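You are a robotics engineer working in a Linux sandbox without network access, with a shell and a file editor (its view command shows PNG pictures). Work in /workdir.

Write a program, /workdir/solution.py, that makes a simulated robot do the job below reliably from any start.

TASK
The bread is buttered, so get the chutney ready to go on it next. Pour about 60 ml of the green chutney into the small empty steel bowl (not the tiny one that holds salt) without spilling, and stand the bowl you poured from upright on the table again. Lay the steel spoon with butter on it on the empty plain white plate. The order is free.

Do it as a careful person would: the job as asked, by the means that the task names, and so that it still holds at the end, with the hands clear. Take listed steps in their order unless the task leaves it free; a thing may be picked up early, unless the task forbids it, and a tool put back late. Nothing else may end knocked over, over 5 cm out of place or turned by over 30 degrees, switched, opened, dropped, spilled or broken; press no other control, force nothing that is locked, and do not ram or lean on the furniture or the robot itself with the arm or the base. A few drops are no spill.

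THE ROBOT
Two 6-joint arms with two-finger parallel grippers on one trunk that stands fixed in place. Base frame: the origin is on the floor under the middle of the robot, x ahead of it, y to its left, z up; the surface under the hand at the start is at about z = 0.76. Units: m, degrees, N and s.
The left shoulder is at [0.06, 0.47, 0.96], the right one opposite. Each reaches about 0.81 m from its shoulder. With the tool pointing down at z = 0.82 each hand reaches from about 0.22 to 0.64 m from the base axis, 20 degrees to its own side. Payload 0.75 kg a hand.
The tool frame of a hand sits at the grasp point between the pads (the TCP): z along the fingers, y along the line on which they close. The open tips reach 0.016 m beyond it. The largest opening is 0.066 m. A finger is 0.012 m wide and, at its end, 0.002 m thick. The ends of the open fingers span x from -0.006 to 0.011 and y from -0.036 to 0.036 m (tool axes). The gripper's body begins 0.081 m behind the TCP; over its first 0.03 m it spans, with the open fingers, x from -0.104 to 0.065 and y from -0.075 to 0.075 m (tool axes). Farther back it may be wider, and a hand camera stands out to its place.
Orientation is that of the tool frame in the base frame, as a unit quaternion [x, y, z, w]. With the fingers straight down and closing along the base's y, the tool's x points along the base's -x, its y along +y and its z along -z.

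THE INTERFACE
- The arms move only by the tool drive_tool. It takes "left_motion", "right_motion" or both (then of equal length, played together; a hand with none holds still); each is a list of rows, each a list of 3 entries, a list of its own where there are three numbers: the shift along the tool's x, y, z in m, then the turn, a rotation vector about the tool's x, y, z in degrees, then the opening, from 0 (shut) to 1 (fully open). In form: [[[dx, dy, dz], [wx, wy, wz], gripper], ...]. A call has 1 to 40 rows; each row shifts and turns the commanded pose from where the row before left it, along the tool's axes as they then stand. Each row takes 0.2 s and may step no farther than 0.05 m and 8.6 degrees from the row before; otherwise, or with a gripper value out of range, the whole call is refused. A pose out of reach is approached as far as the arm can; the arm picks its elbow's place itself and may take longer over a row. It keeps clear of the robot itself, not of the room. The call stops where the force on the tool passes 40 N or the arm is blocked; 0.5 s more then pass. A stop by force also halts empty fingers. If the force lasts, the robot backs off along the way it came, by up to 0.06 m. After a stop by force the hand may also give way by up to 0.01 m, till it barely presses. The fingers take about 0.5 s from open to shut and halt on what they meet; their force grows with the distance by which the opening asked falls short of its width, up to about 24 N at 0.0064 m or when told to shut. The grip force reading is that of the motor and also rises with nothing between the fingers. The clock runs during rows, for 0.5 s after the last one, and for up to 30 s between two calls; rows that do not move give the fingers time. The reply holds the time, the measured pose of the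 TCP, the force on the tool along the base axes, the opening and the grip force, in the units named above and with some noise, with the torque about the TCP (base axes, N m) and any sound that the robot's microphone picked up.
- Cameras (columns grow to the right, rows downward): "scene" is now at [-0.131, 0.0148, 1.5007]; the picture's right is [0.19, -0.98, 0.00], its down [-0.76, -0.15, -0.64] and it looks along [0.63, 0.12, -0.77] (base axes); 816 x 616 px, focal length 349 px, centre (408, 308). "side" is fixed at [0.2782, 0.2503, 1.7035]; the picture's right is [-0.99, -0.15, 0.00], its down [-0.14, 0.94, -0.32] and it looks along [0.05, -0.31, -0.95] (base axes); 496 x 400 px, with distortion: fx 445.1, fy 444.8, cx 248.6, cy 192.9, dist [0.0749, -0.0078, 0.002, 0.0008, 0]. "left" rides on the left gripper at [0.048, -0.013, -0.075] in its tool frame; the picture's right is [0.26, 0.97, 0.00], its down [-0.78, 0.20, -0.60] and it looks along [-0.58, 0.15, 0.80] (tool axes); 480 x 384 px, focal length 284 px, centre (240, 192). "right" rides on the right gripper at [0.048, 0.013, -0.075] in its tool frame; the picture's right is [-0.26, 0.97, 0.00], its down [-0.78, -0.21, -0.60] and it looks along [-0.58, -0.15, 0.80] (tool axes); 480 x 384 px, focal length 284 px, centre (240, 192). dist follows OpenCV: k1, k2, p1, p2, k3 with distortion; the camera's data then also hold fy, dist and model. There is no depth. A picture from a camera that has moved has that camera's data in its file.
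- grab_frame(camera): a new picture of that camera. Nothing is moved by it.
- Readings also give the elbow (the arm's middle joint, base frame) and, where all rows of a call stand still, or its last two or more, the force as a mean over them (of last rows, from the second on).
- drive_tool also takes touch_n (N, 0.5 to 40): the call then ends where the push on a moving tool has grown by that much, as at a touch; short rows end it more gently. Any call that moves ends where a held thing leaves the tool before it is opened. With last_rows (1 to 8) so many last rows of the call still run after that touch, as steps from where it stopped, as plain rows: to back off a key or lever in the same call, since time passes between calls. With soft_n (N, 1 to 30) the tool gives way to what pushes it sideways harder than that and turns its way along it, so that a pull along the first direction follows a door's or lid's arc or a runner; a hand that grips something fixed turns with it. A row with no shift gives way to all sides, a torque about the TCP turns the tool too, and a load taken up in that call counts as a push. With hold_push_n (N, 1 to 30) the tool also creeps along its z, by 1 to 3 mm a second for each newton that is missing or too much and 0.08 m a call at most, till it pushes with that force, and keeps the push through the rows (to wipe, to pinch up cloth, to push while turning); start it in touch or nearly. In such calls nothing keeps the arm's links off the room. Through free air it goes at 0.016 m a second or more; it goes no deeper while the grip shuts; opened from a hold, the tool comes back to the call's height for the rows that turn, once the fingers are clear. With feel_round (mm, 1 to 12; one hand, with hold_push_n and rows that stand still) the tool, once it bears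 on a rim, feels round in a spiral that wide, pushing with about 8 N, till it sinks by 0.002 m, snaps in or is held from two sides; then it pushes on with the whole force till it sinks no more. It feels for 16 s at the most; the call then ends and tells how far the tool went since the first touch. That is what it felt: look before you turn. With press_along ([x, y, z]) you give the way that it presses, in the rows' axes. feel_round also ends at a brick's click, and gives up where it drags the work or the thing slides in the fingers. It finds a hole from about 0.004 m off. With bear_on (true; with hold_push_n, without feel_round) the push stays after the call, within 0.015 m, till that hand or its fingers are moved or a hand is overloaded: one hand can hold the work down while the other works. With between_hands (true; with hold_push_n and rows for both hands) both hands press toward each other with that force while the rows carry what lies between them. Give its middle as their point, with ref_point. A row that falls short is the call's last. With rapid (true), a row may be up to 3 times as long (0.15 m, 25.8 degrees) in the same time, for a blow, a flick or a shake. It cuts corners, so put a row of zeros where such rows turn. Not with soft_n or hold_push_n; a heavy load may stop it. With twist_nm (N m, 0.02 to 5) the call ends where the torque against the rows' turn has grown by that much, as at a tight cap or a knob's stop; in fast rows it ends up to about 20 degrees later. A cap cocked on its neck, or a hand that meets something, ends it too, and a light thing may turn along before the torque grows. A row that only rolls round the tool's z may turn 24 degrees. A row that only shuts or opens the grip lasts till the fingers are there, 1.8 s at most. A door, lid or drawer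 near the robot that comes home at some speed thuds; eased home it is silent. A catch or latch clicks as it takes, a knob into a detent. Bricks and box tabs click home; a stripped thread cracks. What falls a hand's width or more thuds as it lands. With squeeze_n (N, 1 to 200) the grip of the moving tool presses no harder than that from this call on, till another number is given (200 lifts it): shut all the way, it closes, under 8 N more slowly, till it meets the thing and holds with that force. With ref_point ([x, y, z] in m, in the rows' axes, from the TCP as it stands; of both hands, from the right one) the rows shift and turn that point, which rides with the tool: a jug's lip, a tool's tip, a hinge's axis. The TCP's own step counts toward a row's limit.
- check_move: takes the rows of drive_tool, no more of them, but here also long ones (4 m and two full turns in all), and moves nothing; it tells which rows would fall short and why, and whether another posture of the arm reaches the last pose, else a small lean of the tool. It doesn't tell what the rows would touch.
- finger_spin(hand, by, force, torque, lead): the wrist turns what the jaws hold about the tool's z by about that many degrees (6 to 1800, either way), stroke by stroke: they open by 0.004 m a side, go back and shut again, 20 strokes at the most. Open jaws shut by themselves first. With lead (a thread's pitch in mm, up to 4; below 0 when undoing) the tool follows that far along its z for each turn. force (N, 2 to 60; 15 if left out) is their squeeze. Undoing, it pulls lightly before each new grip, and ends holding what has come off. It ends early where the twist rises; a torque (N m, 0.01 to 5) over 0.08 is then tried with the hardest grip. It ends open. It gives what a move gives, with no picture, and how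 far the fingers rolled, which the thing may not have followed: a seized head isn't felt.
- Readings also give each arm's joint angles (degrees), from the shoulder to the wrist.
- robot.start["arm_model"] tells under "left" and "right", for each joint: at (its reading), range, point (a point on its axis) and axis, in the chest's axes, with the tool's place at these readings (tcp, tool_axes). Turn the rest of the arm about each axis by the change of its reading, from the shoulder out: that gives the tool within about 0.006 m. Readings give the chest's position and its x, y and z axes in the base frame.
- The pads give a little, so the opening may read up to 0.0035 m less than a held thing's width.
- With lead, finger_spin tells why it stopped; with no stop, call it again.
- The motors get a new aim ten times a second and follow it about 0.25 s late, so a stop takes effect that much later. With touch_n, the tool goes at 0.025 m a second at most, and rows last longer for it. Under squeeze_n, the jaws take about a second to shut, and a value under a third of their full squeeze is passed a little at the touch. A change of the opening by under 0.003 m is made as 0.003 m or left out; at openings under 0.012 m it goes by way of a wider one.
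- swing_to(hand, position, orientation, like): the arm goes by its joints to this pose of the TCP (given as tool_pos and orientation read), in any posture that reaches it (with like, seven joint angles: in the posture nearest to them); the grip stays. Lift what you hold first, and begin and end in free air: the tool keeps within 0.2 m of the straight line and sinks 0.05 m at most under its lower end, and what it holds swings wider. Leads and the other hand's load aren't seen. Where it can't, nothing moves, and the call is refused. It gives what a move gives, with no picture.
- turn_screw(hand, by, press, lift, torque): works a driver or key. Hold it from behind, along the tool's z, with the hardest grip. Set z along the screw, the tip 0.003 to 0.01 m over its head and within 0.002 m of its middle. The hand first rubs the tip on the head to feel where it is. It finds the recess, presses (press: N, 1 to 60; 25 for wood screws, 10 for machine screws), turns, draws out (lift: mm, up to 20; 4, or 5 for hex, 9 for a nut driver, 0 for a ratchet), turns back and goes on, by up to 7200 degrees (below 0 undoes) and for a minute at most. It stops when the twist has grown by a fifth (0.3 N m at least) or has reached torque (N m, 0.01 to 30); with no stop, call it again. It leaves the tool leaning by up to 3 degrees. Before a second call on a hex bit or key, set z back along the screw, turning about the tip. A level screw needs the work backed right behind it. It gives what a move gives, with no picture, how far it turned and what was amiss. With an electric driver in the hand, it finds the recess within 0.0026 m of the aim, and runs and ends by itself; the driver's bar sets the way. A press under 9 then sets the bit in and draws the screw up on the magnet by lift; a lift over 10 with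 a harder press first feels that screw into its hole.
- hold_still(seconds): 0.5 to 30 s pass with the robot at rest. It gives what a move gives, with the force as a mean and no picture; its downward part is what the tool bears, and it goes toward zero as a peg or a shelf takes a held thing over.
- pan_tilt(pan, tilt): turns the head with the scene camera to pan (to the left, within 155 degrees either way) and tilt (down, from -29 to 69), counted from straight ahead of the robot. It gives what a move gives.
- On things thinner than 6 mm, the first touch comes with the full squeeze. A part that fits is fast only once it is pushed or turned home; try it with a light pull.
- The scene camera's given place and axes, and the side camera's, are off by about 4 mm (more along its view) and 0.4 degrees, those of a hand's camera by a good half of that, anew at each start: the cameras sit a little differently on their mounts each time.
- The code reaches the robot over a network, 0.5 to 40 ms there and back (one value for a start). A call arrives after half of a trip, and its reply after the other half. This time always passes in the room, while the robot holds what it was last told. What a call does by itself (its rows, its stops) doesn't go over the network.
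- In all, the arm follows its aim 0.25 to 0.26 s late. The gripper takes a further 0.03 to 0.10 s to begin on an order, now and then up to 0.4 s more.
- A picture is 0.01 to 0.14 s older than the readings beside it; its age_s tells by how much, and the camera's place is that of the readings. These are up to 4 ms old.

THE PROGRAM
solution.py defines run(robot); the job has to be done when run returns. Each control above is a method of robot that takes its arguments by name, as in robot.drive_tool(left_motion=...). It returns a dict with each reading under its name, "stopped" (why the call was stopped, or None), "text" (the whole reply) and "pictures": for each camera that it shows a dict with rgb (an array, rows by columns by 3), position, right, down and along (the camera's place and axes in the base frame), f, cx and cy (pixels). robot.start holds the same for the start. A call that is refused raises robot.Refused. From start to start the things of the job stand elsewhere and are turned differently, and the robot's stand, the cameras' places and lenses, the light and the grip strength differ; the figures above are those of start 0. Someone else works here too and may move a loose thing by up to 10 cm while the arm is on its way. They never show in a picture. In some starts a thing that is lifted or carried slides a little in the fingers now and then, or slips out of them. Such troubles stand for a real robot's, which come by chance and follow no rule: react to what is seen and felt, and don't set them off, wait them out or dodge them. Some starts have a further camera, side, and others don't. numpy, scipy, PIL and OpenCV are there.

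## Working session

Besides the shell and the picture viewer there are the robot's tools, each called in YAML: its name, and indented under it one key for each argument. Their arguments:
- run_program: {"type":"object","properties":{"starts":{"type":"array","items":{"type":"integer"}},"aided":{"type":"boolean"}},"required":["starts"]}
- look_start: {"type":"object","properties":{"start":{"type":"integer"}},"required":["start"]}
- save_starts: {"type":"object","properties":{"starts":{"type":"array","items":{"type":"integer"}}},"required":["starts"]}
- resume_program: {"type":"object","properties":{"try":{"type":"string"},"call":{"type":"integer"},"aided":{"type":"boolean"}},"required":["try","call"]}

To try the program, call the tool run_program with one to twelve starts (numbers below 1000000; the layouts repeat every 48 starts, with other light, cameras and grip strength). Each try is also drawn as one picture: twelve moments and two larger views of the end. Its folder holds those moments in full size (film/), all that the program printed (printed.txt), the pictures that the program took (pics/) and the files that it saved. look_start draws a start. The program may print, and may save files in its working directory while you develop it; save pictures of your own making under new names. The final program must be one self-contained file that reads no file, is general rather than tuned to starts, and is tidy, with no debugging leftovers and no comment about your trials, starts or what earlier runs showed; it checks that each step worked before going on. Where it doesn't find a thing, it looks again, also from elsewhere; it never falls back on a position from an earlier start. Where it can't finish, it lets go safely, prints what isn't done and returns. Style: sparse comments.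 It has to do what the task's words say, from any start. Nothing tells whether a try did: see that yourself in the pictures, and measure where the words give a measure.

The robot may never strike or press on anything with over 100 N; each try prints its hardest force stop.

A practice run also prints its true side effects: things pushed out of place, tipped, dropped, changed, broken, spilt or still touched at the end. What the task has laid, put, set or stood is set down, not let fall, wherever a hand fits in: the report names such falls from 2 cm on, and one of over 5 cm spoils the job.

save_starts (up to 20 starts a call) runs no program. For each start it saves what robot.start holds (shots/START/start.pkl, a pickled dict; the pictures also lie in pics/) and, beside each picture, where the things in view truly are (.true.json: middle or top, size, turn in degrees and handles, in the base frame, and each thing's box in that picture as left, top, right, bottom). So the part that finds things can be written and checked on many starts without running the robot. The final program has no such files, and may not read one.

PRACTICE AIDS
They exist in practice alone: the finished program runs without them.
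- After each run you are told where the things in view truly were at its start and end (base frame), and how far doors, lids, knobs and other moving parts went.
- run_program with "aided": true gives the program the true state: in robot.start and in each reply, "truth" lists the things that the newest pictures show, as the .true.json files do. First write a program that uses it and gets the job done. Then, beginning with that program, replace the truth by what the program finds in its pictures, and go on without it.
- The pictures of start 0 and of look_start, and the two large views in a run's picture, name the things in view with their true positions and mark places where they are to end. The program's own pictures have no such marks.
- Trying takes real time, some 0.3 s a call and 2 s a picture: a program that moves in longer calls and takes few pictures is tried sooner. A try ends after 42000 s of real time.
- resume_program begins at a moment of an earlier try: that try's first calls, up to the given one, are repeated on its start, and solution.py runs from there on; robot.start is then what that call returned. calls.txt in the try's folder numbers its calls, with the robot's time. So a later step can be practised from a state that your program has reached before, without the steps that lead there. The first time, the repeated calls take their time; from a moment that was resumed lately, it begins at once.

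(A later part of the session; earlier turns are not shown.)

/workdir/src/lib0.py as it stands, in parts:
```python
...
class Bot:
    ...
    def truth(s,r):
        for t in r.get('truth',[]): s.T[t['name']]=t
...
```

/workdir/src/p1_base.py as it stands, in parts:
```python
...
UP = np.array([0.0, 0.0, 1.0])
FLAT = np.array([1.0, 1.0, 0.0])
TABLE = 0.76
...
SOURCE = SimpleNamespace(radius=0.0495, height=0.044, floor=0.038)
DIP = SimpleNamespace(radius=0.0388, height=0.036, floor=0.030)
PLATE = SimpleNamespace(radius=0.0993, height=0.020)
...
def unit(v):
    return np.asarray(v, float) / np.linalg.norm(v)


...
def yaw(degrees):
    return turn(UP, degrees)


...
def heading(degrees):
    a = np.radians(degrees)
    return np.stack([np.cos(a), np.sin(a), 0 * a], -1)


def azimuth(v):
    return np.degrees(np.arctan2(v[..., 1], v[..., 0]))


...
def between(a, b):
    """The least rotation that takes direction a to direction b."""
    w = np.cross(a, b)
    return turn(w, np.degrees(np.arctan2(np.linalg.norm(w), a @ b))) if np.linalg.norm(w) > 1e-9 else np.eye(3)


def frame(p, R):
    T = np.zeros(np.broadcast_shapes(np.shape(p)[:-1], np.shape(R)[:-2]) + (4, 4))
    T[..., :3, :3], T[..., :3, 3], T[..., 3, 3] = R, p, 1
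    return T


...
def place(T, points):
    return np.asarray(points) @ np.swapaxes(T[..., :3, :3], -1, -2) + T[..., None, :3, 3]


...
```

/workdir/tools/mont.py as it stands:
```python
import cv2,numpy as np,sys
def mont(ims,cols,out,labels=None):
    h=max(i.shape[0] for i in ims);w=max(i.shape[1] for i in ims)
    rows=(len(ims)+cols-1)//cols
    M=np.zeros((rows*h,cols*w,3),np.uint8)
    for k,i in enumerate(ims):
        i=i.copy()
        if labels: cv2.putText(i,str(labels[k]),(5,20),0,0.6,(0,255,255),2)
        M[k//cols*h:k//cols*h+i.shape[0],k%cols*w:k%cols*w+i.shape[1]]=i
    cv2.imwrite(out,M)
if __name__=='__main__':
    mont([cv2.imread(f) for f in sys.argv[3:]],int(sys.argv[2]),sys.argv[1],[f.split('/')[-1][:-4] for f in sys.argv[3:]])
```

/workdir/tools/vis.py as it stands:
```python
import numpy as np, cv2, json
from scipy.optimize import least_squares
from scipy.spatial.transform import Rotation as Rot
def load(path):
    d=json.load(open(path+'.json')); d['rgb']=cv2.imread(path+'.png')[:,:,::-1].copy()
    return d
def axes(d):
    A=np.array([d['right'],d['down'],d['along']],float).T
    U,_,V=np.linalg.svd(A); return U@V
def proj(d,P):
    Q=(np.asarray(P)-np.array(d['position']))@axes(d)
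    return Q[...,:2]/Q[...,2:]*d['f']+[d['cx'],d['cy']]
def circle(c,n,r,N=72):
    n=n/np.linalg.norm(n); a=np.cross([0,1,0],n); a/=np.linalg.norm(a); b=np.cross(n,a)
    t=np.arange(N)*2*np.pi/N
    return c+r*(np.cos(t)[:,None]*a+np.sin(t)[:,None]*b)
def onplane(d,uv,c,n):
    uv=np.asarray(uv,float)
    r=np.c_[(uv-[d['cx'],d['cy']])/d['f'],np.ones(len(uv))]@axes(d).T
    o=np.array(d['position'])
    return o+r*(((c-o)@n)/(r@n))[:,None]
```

View /workdir/out/a.png

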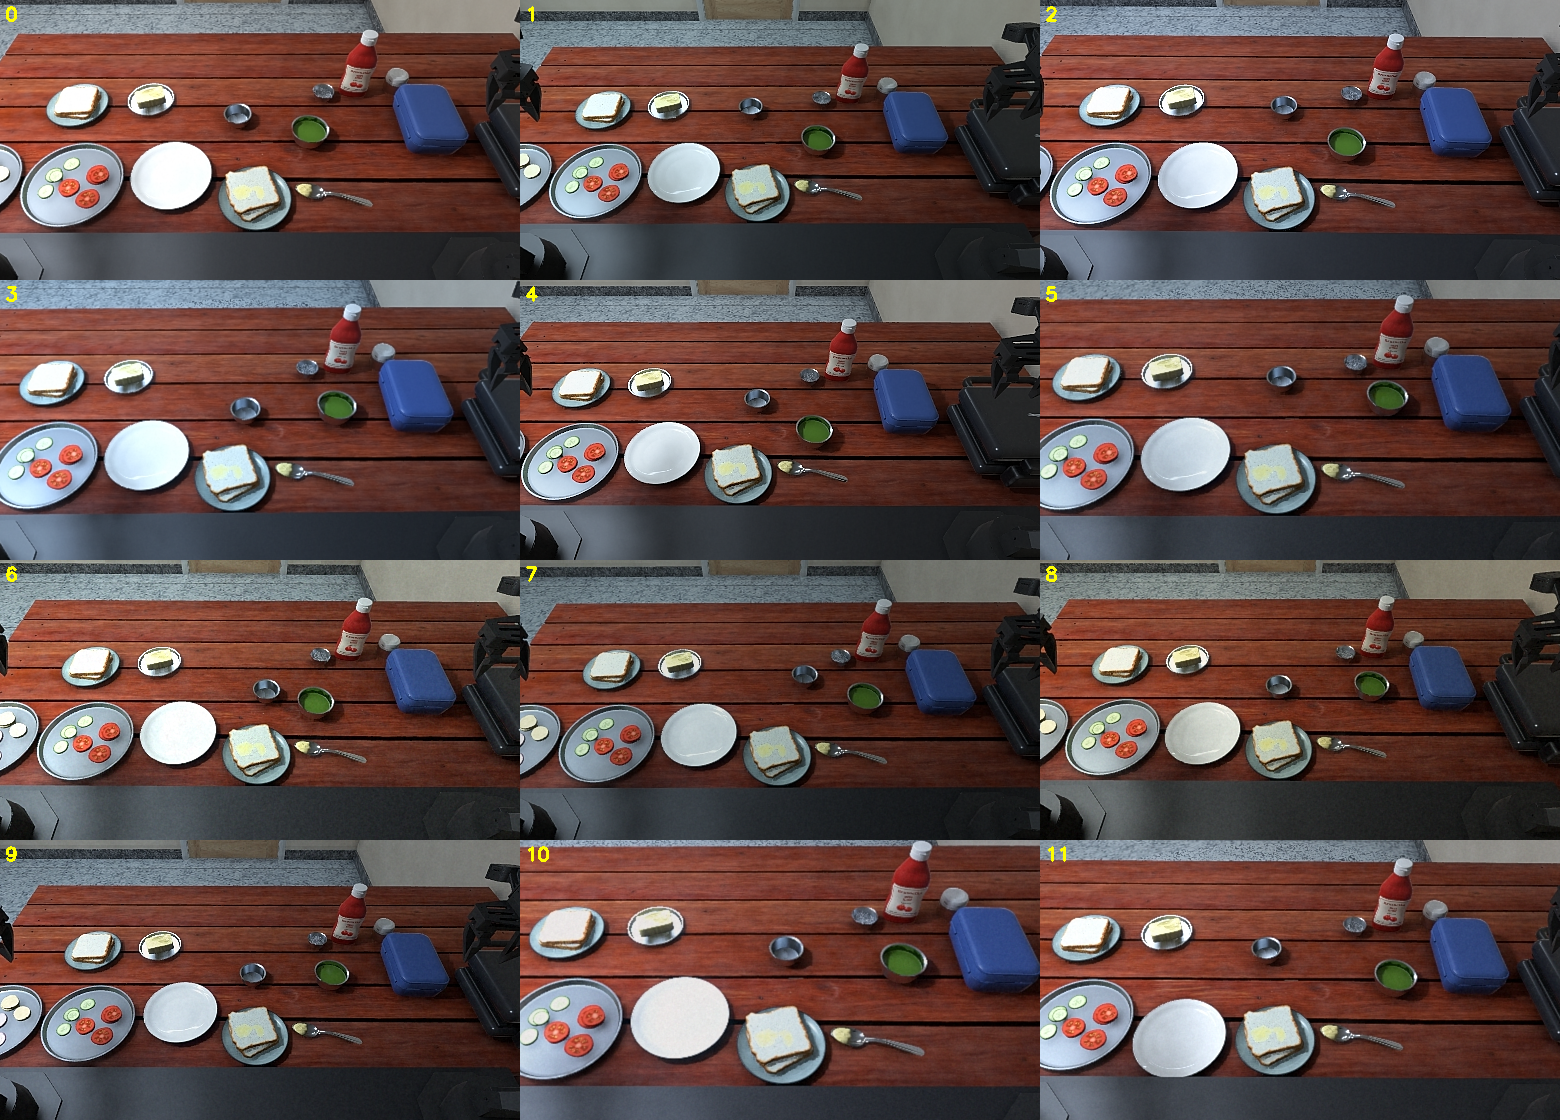

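View /workdir/out/b.png

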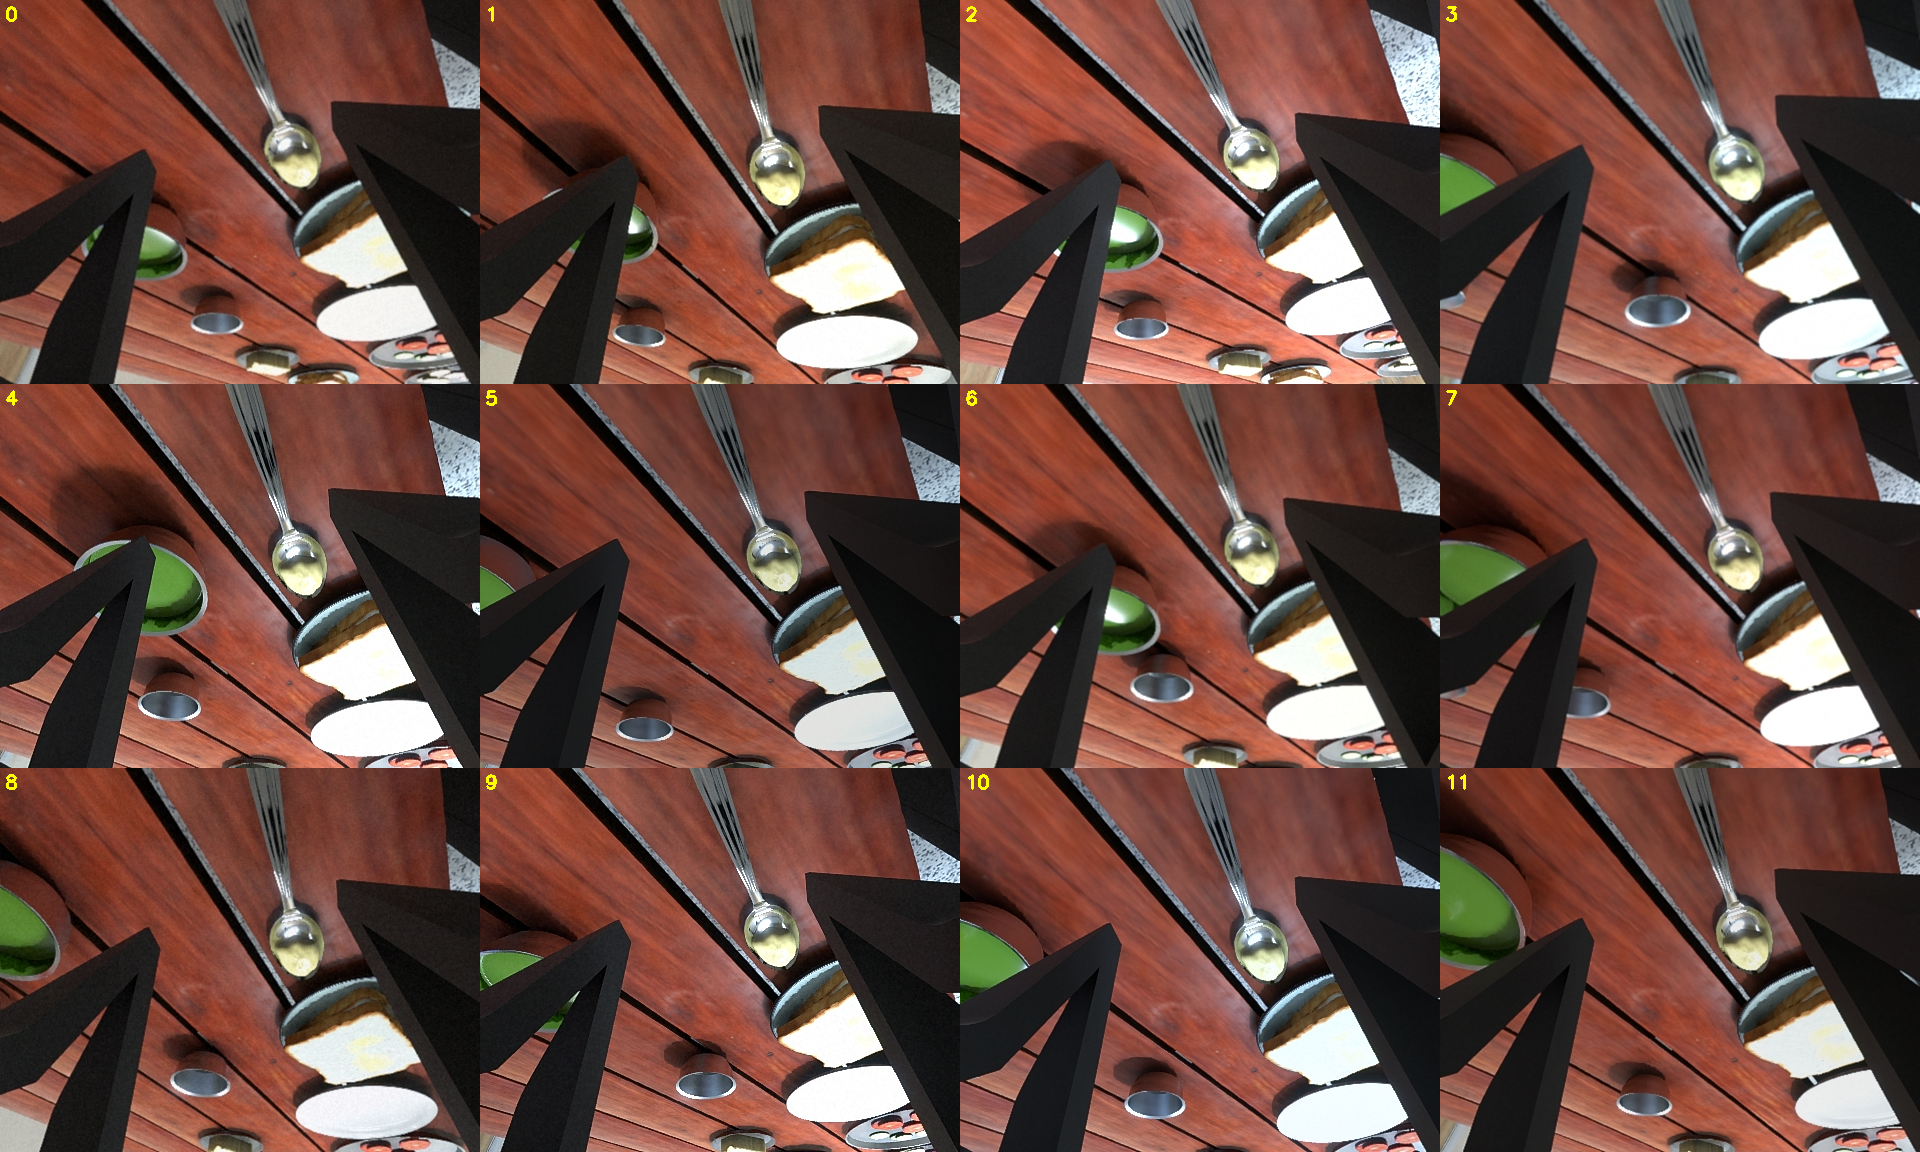

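```bash
cd /workdir && python - <<'E'
import sys; sys.path.insert(0,'tools')
from mont import mont
import cv2,glob
ims=[];lab=[]
for s in range(12):
    f=[x for x in sorted(glob.glob(f'runs/010_start{s}/pics/*right.png')) if '000_' not in x]
    ims.append(cv2.imread(f[1])[:280,80:400]);lab.append(s)
for s in range(12):
    f=[x for x in sorted(glob.glob(f'runs/010_start{s}/pics/*left.png')) if '000_' not in x]
    ims.append(cv2.imread(f[0])[:280,80:400]);lab.append(s)
mont(ims,6,'out/b.png',lab)
E
```

```text
(no output)
```

View /workdir/out/b.png

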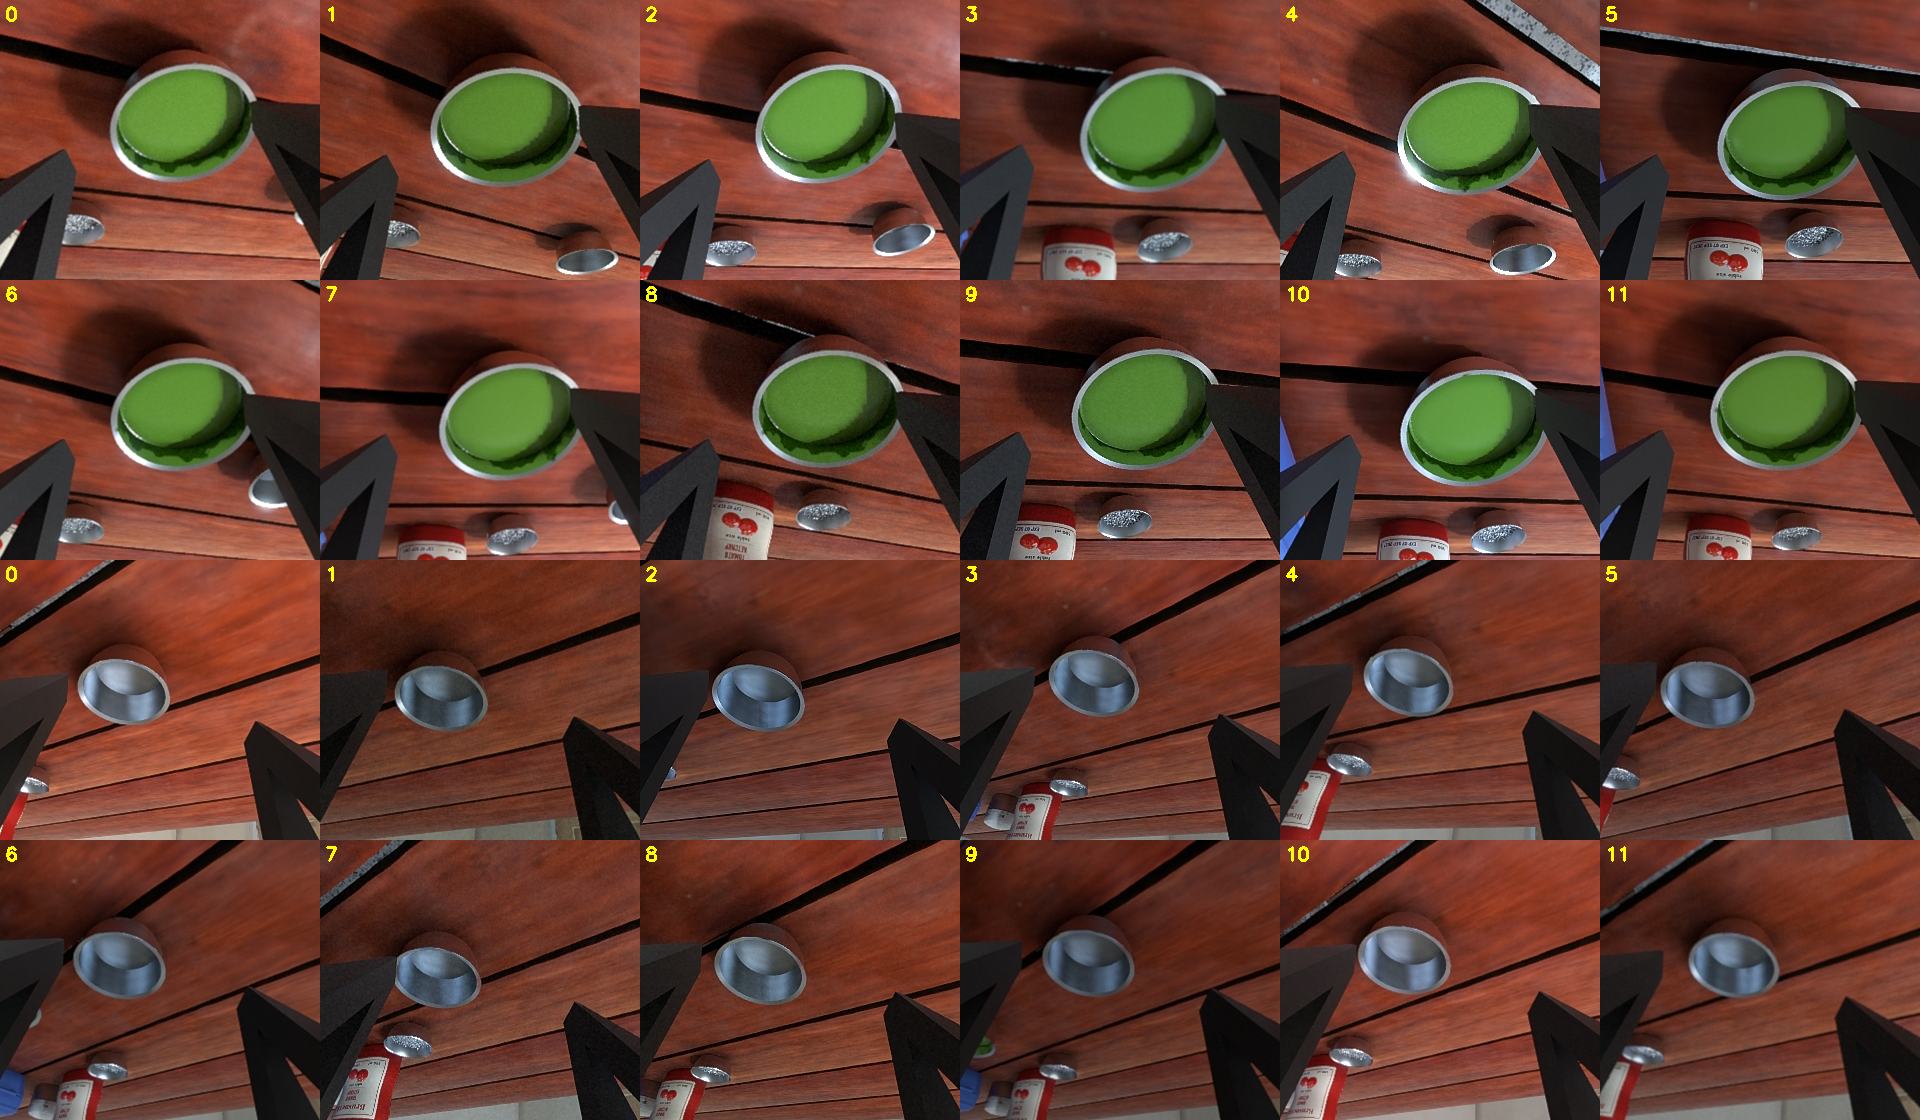

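```bash
cd /workdir && cat > tools/build.sh <<'E'
#!/bin/bash
cd /workdir && python - <<'P'
import glob
open('/workdir/out/full.py','w').write('\n\n'.join(open(f).read().rstrip('\n')+'\n' for f in sorted(glob.glob('src/p[0-9]_*.py'))))
P
E
chmod +x tools/build.sh; python - <<'E'
import sys; sys.path.insert(0,'tools')
from mont import mont
import cv2,glob,numpy as np
ims=[]
for s in (1,3,7,10):
    im=cv2.imread(f'runs/010_start{s}/pics/005_scene.png')
    h,w=im.shape[:2]
    im=im[h//2-150:h//2+130,w//2-240:w//2+280]
    f=cv2.GaussianBlur(im.astype(np.float32),(0,0),.7); B,G,R=f[...,0],f[...,1],f[...,2]
    red=(R-G)/(R+G+20)
    ims+= [cv2.applyColorMap(np.clip((red+.1)/.8*255,0,255).astype(np.uint8),cv2.COLORMAP_JET),
           cv2.applyColorMap(np.clip(((G-B)/(G+B+20)+.3)/.6*255,0,255).astype(np.uint8),cv2.COLORMAP_JET),
           cv2.applyColorMap(np.clip((np.minimum(R,G)-B)/80*255,0,255).astype(np.uint8),cv2.COLORMAP_JET)]
mont(ims,3,'out/a.png')
E
```

```text
(no output)
```

View /workdir/out/a.png

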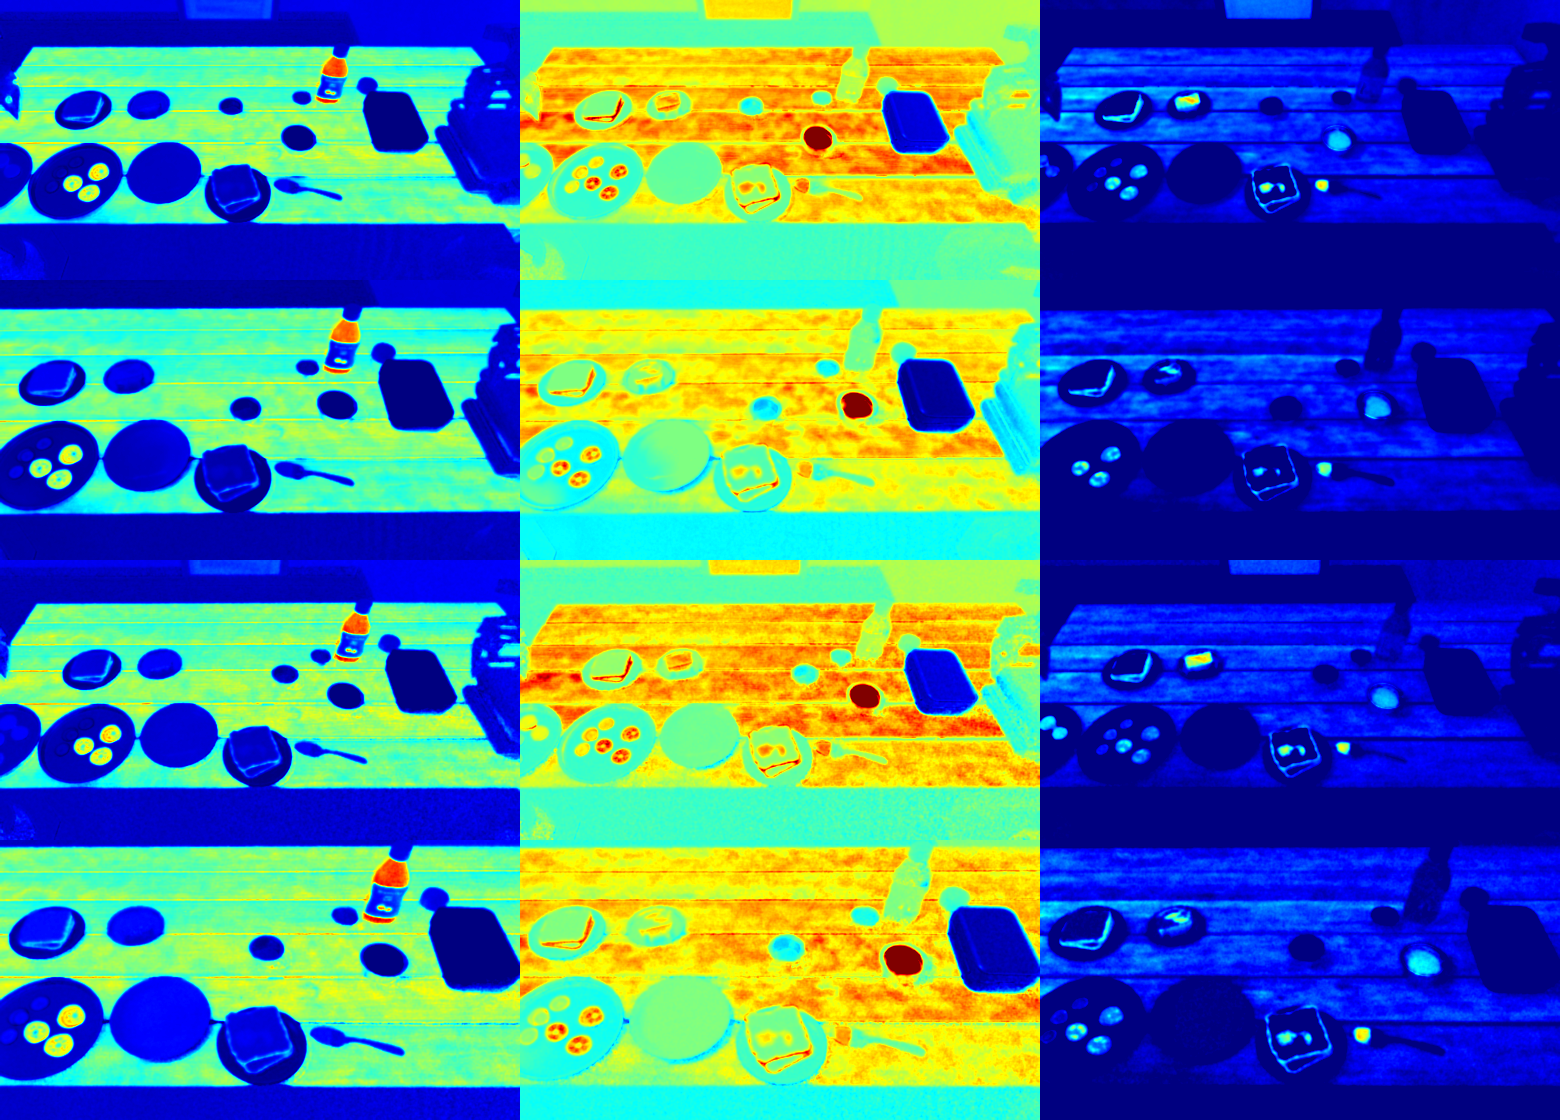

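```bash
cd /workdir && python - <<'E'
import sys,json; sys.path.insert(0,'tools')
from mont import mont
from vis import *
import cv2,glob,numpy as np
ims=[]
def top(d,c,yawd,z=.768):
    u=np.arange(-.12,.12,.0004); v=np.arange(-.04,.04,.0004)
    a=np.radians(yawd); e1=np.array([np.cos(a),np.sin(a),0]); e2=np.array([-np.sin(a),np.cos(a),0])
    P=np.array([c[0],c[1],z])+u[None,:,None]*e1+v[:,None,None]*e2
    uv=proj(d,P)-.5
    im=cv2.remap(d['rgb'][:,:,::-1].copy(),uv[...,0].astype('f4'),uv[...,1].astype('f4'),cv2.INTER_CUBIC)
    for k in range(0,600,50): im[:8,k]=255
    im[100,::10]=255
    return im
for s in (0,3,5,10):
    T={t['name']:t for t in json.load(open(f'runs/010_start{s}/truth.json'))}
    sp=T['steel butter spoon']
    if s==0: print(sp)
    ims.append(top(load(f'runs/010_start{s}/pics/005_scene'),sp['centre'],77))
    f=[x for x in sorted(glob.glob(f'runs/010_start{s}/pics/*right.png')) if '000_' not in x]
    ims.append(top(load(f[0][:-4]),sp['centre'],77))
mont(ims,2,'out/a.png')
E
```

```text
{'name': 'steel butter spoon', 'centre': [0.303, -0.231, 0.766], 'size': [0.184, 0.042, 0.022], 'yaw': 77.0, 'tilt': 5, 'foot_top_z': [0.747, 0.786]}
```

View /workdir/out/a.png

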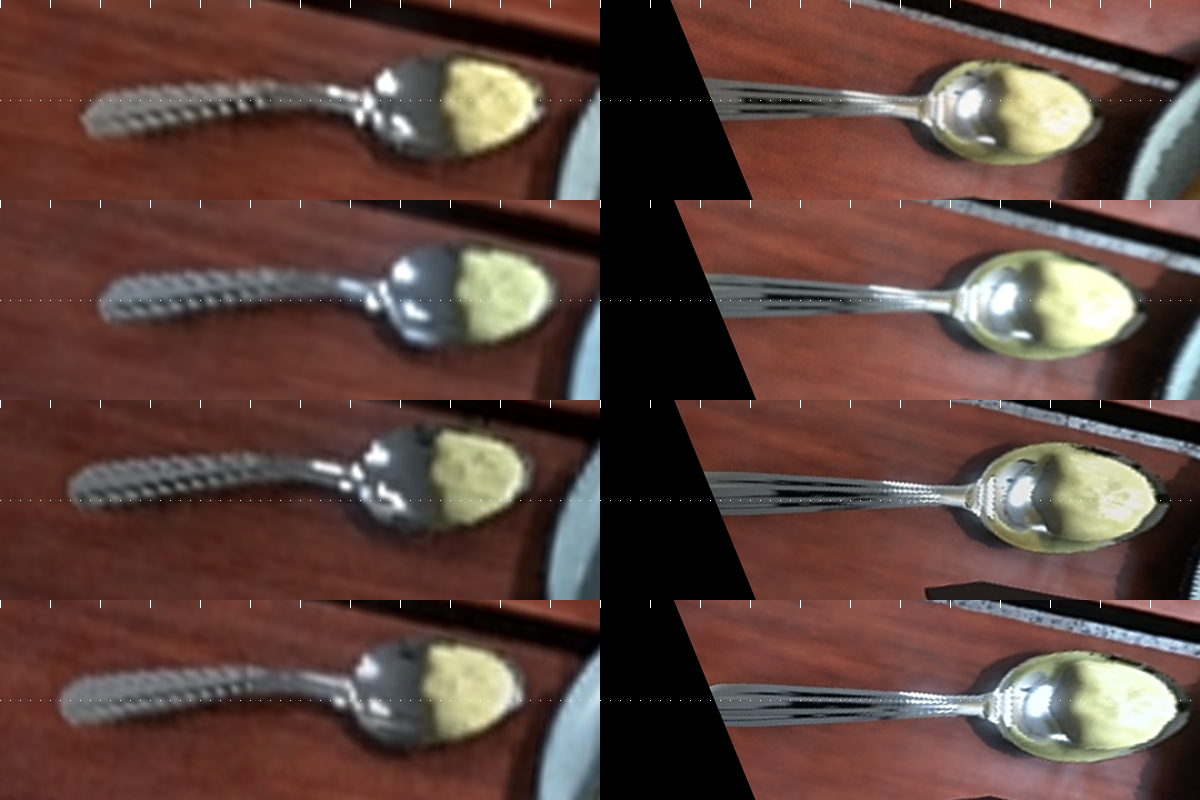

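```bash
cd /workdir && cat > src/p2_sight.py <<'E'
# ---------------------------------------------------------------- sight

CELL = 0.002
# The spoon's half width along its length, from the end of the handle to the tip.
SPOON_OUTLINE = ([-0.092, -0.085, -0.07, -0.04, -0.01, 0.015, 0.024, 0.035, 0.05, 0.065, 0.08, 0.092],
                 [0.004, 0.008, 0.009, 0.0075, 0.005, 0.004, 0.008, 0.017, 0.021, 0.0195, 0.013, 0.002])
SPOON_HEIGHT, BUTTER_AT = 0.009, 0.07


def ramp(x, low, high):
    return np.clip((x - low) / (high - low), 0, 1)


def sample(image, uv):
    return map_coordinates(image, [uv[..., 1], uv[..., 0]], order=1, cval=np.nan)


def circle(centre, normal, radius, n):
    return centre + radius * heading(np.arange(n) * 360 / n) @ between(UP, normal).T


def offsets(reach):
    g = np.arange(-round(reach / CELL), round(reach / CELL) + 1) * CELL
    return np.meshgrid(g, g, indexing="ij")


def mean_under(image, mask):
    return cv2.filter2D(image, -1, (mask / mask.sum()).astype(np.float32), borderType=cv2.BORDER_REPLICATE)


class Camera:
    def __init__(self, picture):
        self.position = np.array(picture["position"], float)
        self.axes = Rotation.from_matrix(np.transpose([picture[k] for k in ("right", "down", "along")])).as_matrix()
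        self.focal, self.centre = picture["f"], np.array([picture["cx"], picture["cy"]]) - 0.5
        self.rgb = np.asarray(picture["rgb"], np.float32)
        r, g, b = np.moveaxis(cv2.GaussianBlur(self.rgb, (0, 0), 0.7), -1, 0)
        self.red = (r - g) / (r + g + 20)
        self.green = (g - np.maximum(r, b)) / (g + 20)
        self.blue = (b - np.maximum(r, g)) / (b + 20)
        self.yellow = (np.minimum(r, g) - b - abs(r - g)) / (g + 20)
        self.light = np.maximum(r, np.maximum(g, b))
        self.wood = ramp(self.red, 0.06, 0.22)

    def pixels(self, points):
        q = (np.asarray(points) - self.position) @ self.axes
        return q[..., :2] / np.maximum(q[..., 2:], 1e-3) * self.focal + self.centre

    def rays(self, uv):
        return np.concatenate([(uv - self.centre) / self.focal, np.ones_like(uv[..., :1])], -1) @ self.axes.T

    def hit(self, uv, point, normal):
        rays = self.rays(uv)
        return self.position + rays * ((point - self.position) @ normal / (rays @ normal))[..., None]

    def at(self, image, points):
        return sample(image, self.pixels(points))


class TopView:
    """A picture seen as if from straight above, over a rectangle of the table."""

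    def __init__(self, camera, low, high):
        self.camera, self.low = camera, np.array(low[:2])
        self.x, self.y = np.meshgrid(np.arange(low[0], high[0], CELL), np.arange(low[1], high[1], CELL), indexing="ij")

    def of(self, image, z, unseen=0.5):
        uv = self.camera.pixels(np.stack([self.x, self.y, np.full_like(self.x, z)], -1)).astype(np.float32)
        return cv2.remap(image.astype(np.float32), uv, None, cv2.INTER_LINEAR, borderValue=unseen)

    def peak(self, score, z):
        i = np.unravel_index(np.argmax(score), score.shape)
        return float(score[i]), np.array([self.x[i], self.y[i], z])

    def near(self, point, radius):
        return np.hypot(self.x - point[0], self.y - point[1]) < radius

    def find_round(self, thing, filling=None):
        """The middle of the rim of a round thing, which shows as a disc of its size on the red wood."""
        z = TABLE + thing.height
        r = np.hypot(*offsets(thing.radius + 0.01)) - thing.radius
        wood = self.of(self.camera.wood, z)
        score = mean_under(wood, abs(r - 0.005) < 0.002) - mean_under(wood, abs(r + 0.003) < 0.002)
        score -= mean_under(wood, r < -0.005)
        if filling is not None:
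            score -= 1 - ramp(mean_under(self.of(filling, z, 0), r < -0.012), 0.2, 0.7)
        score, middle = self.peak(score, z)
        return middle if score > 0.5 else None

    def find_spoon(self, directions, z=TABLE + SPOON_HEIGHT):
        """The pose of the spoon, x toward its buttered tip."""
        camera = self.camera
        wood = self.of(np.where(camera.light < 30, 0.5, camera.wood), z)
        butter = self.of(ramp(camera.yellow, 0.05, 0.2), z, 0)
        x, y = offsets(0.104)
        found = []
        for direction in directions:
            c, s, _ = heading(direction)
            u, v = c * x + s * y, c * y - s * x
            beyond = abs(v) - np.interp(u, *SPOON_OUTLINE)
            score = 0.3 * mean_under(butter, np.hypot(u - BUTTER_AT, v) < 0.012)
            for part in (abs(u + 0.038) < 0.052, abs(u - 0.056) < 0.034):
                score += 0.5 * (mean_under(wood, part & (abs(beyond - 0.006) < 0.003)) - mean_under(wood, part & (beyond < 0)))
            found.append((*self.peak(score, z), direction))
        score, middle, direction = max(found, key=lambda f: f[0])
        print('spoon score', round(score, 2))  #D
        return frame(middle, yaw(direction)) if score > 0.55 else None


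def fit_rim(camera, radius, centre, normal=UP, search=60):
    """Middle and axis of a bowl's rim near the given pose, and the share of it that was seen."""
    g = np.arange(-search, search + 1, 2.0)
    shifts = np.stack(np.meshgrid(g, g), -1).reshape(-1, 1, 2)
    guesses = []
    for scale in (0.88, 0.94, 1, 1.06, 1.13):
        c = camera.position + (centre - camera.position) * scale
        outer, inner = (sample(camera.wood, camera.pixels(circle(c, normal, radius * k, 48)) + shifts) for k in (1.07, 0.94))
        score = np.nan_to_num(outer - inner).mean(1)
        ray = unit(camera.rays(camera.pixels(c) + shifts[score.argmax(), 0]))
        guesses.append((score.max(), camera.position + ray * np.linalg.norm(c - camera.position)))
    x = np.r_[max(guesses, key=lambda guess: guess[0])[1], 0, 0]
    across = between(UP, normal)[:, :2]

    def axis(x):
        return unit(normal + across @ x[3:])

    def misfit(x):
        spokes = camera.hit(edge, x[:3], axis(x)) - x[:3]
        on_rim = x[:3] + radius * spokes / np.linalg.norm(spokes, axis=1, keepdims=True)
        return np.r_[((camera.pixels(on_rim) - edge) * outward).sum(1), x[3:] / 0.1]

    for width in (10, 6, 3, 2.5):
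        uv = camera.pixels(circle(x[:3], axis(x), radius, 120))
        outward = (np.roll(uv, -1, 0) - np.roll(uv, 1, 0)) @ [[0, -1], [1, 0]]
        outward /= np.linalg.norm(outward, axis=1, keepdims=True) * np.sign(((uv - uv.mean(0)) * outward).sum())
        probes = uv[:, None] + np.arange(-width - 1.5, width + 1.51, 0.25)[:, None] * outward[:, None]
        red = np.clip(sample(camera.red, probes), 0, 0.35)
        step = np.nan_to_num(red[:, 12:] - red[:, :-12])
        seen = step.max(1) > 0.12
        if seen.sum() < 15:
            return centre, normal, 0.0
        edge, outward = probes[np.arange(len(uv)), step.argmax(1) + 6][seen], outward[seen]
        fit = least_squares(misfit, x, loss="cauchy", f_scale=max(0.5, width / 6), x_scale=[1e-3] * 3 + [1e-2] * 2)
        x = fit.x
    return x[:3], axis(x), float((abs(fit.fun[:-2]) < 1).sum() / len(uv))


class Scene:
    """Where the things of the job stand, and how much room everything else leaves."""

    def __init__(self, camera):
        top = self.top = TopView(camera, (0.16, -0.7), (0.86, 0.7))
        self.source = top.find_round(SOURCE, ramp(camera.green, 0.08, 0.2))
        self.dip = top.find_round(DIP)
        self.plate = top.find_round(PLATE, (camera.light > 110) & (abs(camera.red) < 0.08) & (camera.yellow < 0.1))
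        self.spoon = top.find_spoon(range(0, 360, 10))
        if self.spoon is not None:
            self.spoon = spoon_near(camera, self.spoon, 0.03, 8)

        # One view gives no heights, so each kind of colour stands for the tallest thing that has it.
        wood_red = np.median(camera.red[camera.wood > 0.9]) if (camera.wood > 0.9).any() else 0.3
        kinds = [(camera.wood < 0.4, 0.02, 0.036, 0.024), (camera.blue > 0.25, 0.05, 0.075, 0.04),
                 ((camera.light < 70) & (camera.wood < 0.2), 0.09, 0.14, 0.09), (camera.red > wood_red + 0.16, 0.14, 0.21, 0.03)]
        own = top.x < 0.235
        for middle, thing in ((self.source, SOURCE), (self.dip, DIP), (self.plate, PLATE)):
            if middle is not None:
                own |= top.near(middle + (middle - camera.position) * FLAT * (thing.height - 0.02) / 0.72, thing.radius + 0.004)
        if self.spoon is not None:
            own |= top.near(place(self.spoon, [[0.056, 0, 0]])[0], 0.038)
        self.layers = []
        for colour, seen_at, height, least in kinds:
            mask = ((top.of(colour, TABLE + seen_at, 0) > 0.5) & ~own).astype(np.uint8)
            mask = cv2.morphologyEx(mask, cv2.MORPH_OPEN, (np.hypot(*offsets(least / 2)) <= least / 2).astype(np.uint8))
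            if mask.any():
                self.layers.append((TABLE + height, CELL * distance_transform_edt(mask == 0)))

    def room(self, centres, radii, rounds=()):
        """The least clearance of each set of balls; rounds lists the round things of the job that count."""
        cell = np.clip(np.rint((centres[..., :2] - self.top.low) / CELL).astype(int), 0, np.array(self.top.x.shape) - 1)
        z = centres[..., 2]
        columns = [(height, distance[cell[..., 0], cell[..., 1]]) for height, distance in self.layers]
        columns += [(middle[2], np.linalg.norm((centres - middle)[..., :2], axis=-1) - thing.radius)
                    for middle, thing in rounds if middle is not None]
        free = z - TABLE
        for height, distance in columns:
            free = np.minimum(free, np.hypot(np.maximum(distance, 0), np.maximum(z - height, 0)))
        return (free - radii).min(-1)


def spoon_near(camera, guess, reach, degrees):
    top = TopView(camera, guess[:3, 3] - reach - 0.105, guess[:3, 3] + reach + 0.105)
    return top.find_spoon(azimuth(guess[:3, 0]) + np.arange(-degrees, degrees + 1, 2), guess[2, 3])
E
tools/build.sh && cat > tools/t_survey.py <<'E'
import sys,json,time,glob; sys.path[:0]=['/workdir/tools','/workdir/out']
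from full import *
from vis import load
from mont import mont
np.set_printoptions(precision=1,suppress=True,linewidth=200)
ims=[]
items=[(f'runs/010_start{s}/pics/005_scene',f'runs/010_start{s}/truth.json') for s in range(12)]
if len(sys.argv)>1: items=[(f'shots/{s}/pics/000_scene',f'shots/{s}/pics/000_scene.true.json') for s in range(12,36)]
for p,t in items:
    T=json.load(open(t)); T=T if isinstance(T,list) else T['things']
    T={t['name']:t for t in T}
    t0=time.time(); S=Scene(Camera(load(p))); t0=time.time()-t0
    out=[]
    for n,v in (('steel bowl of green chutney',S.source),('small steel dip bowl',S.dip),('side plate',S.plate),('steel butter spoon',None if S.spoon is None else S.spoon[:3,3])):
        out.append((None,n in T) if v is None or n not in T else (v[:2]-T[n]['centre'][:2])*1e3)
    print(p.split('/')[1],round(t0,2),*out,S.spoon is not None and azimuth(S.spoon[:3,0]))
    H=np.zeros(S.top.x.shape)
    for h,d in S.layers: H[d==0]=h-TABLE
    im=np.stack([S.top.of(S.top.camera.rgb[...,k],.78) for k in (2,1,0)],-1)
    col=cv2.applyColorMap((H/.21*255).astype('u1'),cv2.COLORMAP_JET)
    im[H>0]=.4*im[H>0]+.6*col[H>0]
    ims.append(np.clip(im[::-1,::-1],0,255).astype('u1').copy())
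mont(ims[:6],2,'out/a.png')
E
python tools/t_survey.py
```

```text
spoon score 0.96
spoon score 1.08
010_start0 1.85 [-5.  4.] [-5.  3.] [-2.  5.] [-2.  4.] 76.0
spoon score 0.88
spoon score 0.97
010_start1 1.77 [-6. -5.] [-5. -5.] [-8. -5.] [-4. -6.] 76.0
spoon score 0.89
spoon score 1.03
010_start2 1.75 [-9. -8.] [ -9. -11.] [ 0. -9.] [-4. -6.] 76.0
spoon score 0.78
spoon score 0.84
010_start3 1.77 [ 0. 12.] [-1.  9.] [2. 9.] [4. 8.] 78.0
spoon score 0.93
spoon score 1.04
010_start4 1.73 [-4. -4.] [-3. -5.] [-2. -3.] [ 0. -2.] 76.0
spoon score 0.92
spoon score 1.02
010_start5 1.76 [ 8. -3.] [ 9. -4.] [12.  1.] [10.  0.] 76.0
spoon score 0.9
spoon score 1.03
010_start6 1.77 [-5. -4.] [-4. -4.] [2. 1.] [-2.  0.] 76.0
spoon score 0.93
spoon score 1.02
010_start7 1.65 [-6. -2.] [-7. -4.] [-6. -3.] [-2.  0.] 76.0
spoon score 0.92
spoon score 1.02
010_start8 1.68 [  8. -11.] [ 9. -9.] [ 8. -6.] [10. -6.] 76.0
spoon score 0.91
spoon score 1.05
010_start9 1.78 [-16.   4.] [-14.   1.] [-10.  -1.] [-8.  4.] 76.0
spoon score 0.96
spoon score 1.07
010_start10 1.78 [ 2. -6.] [ 2. -4.] [6. 1.] [ 2. -6.] 76.0
spoon score 0.94
spoon score 1.09
010_start11 1.74 [2. 2.] [ 3. -1.] [9. 2.] [6. 4.] 76.0
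```

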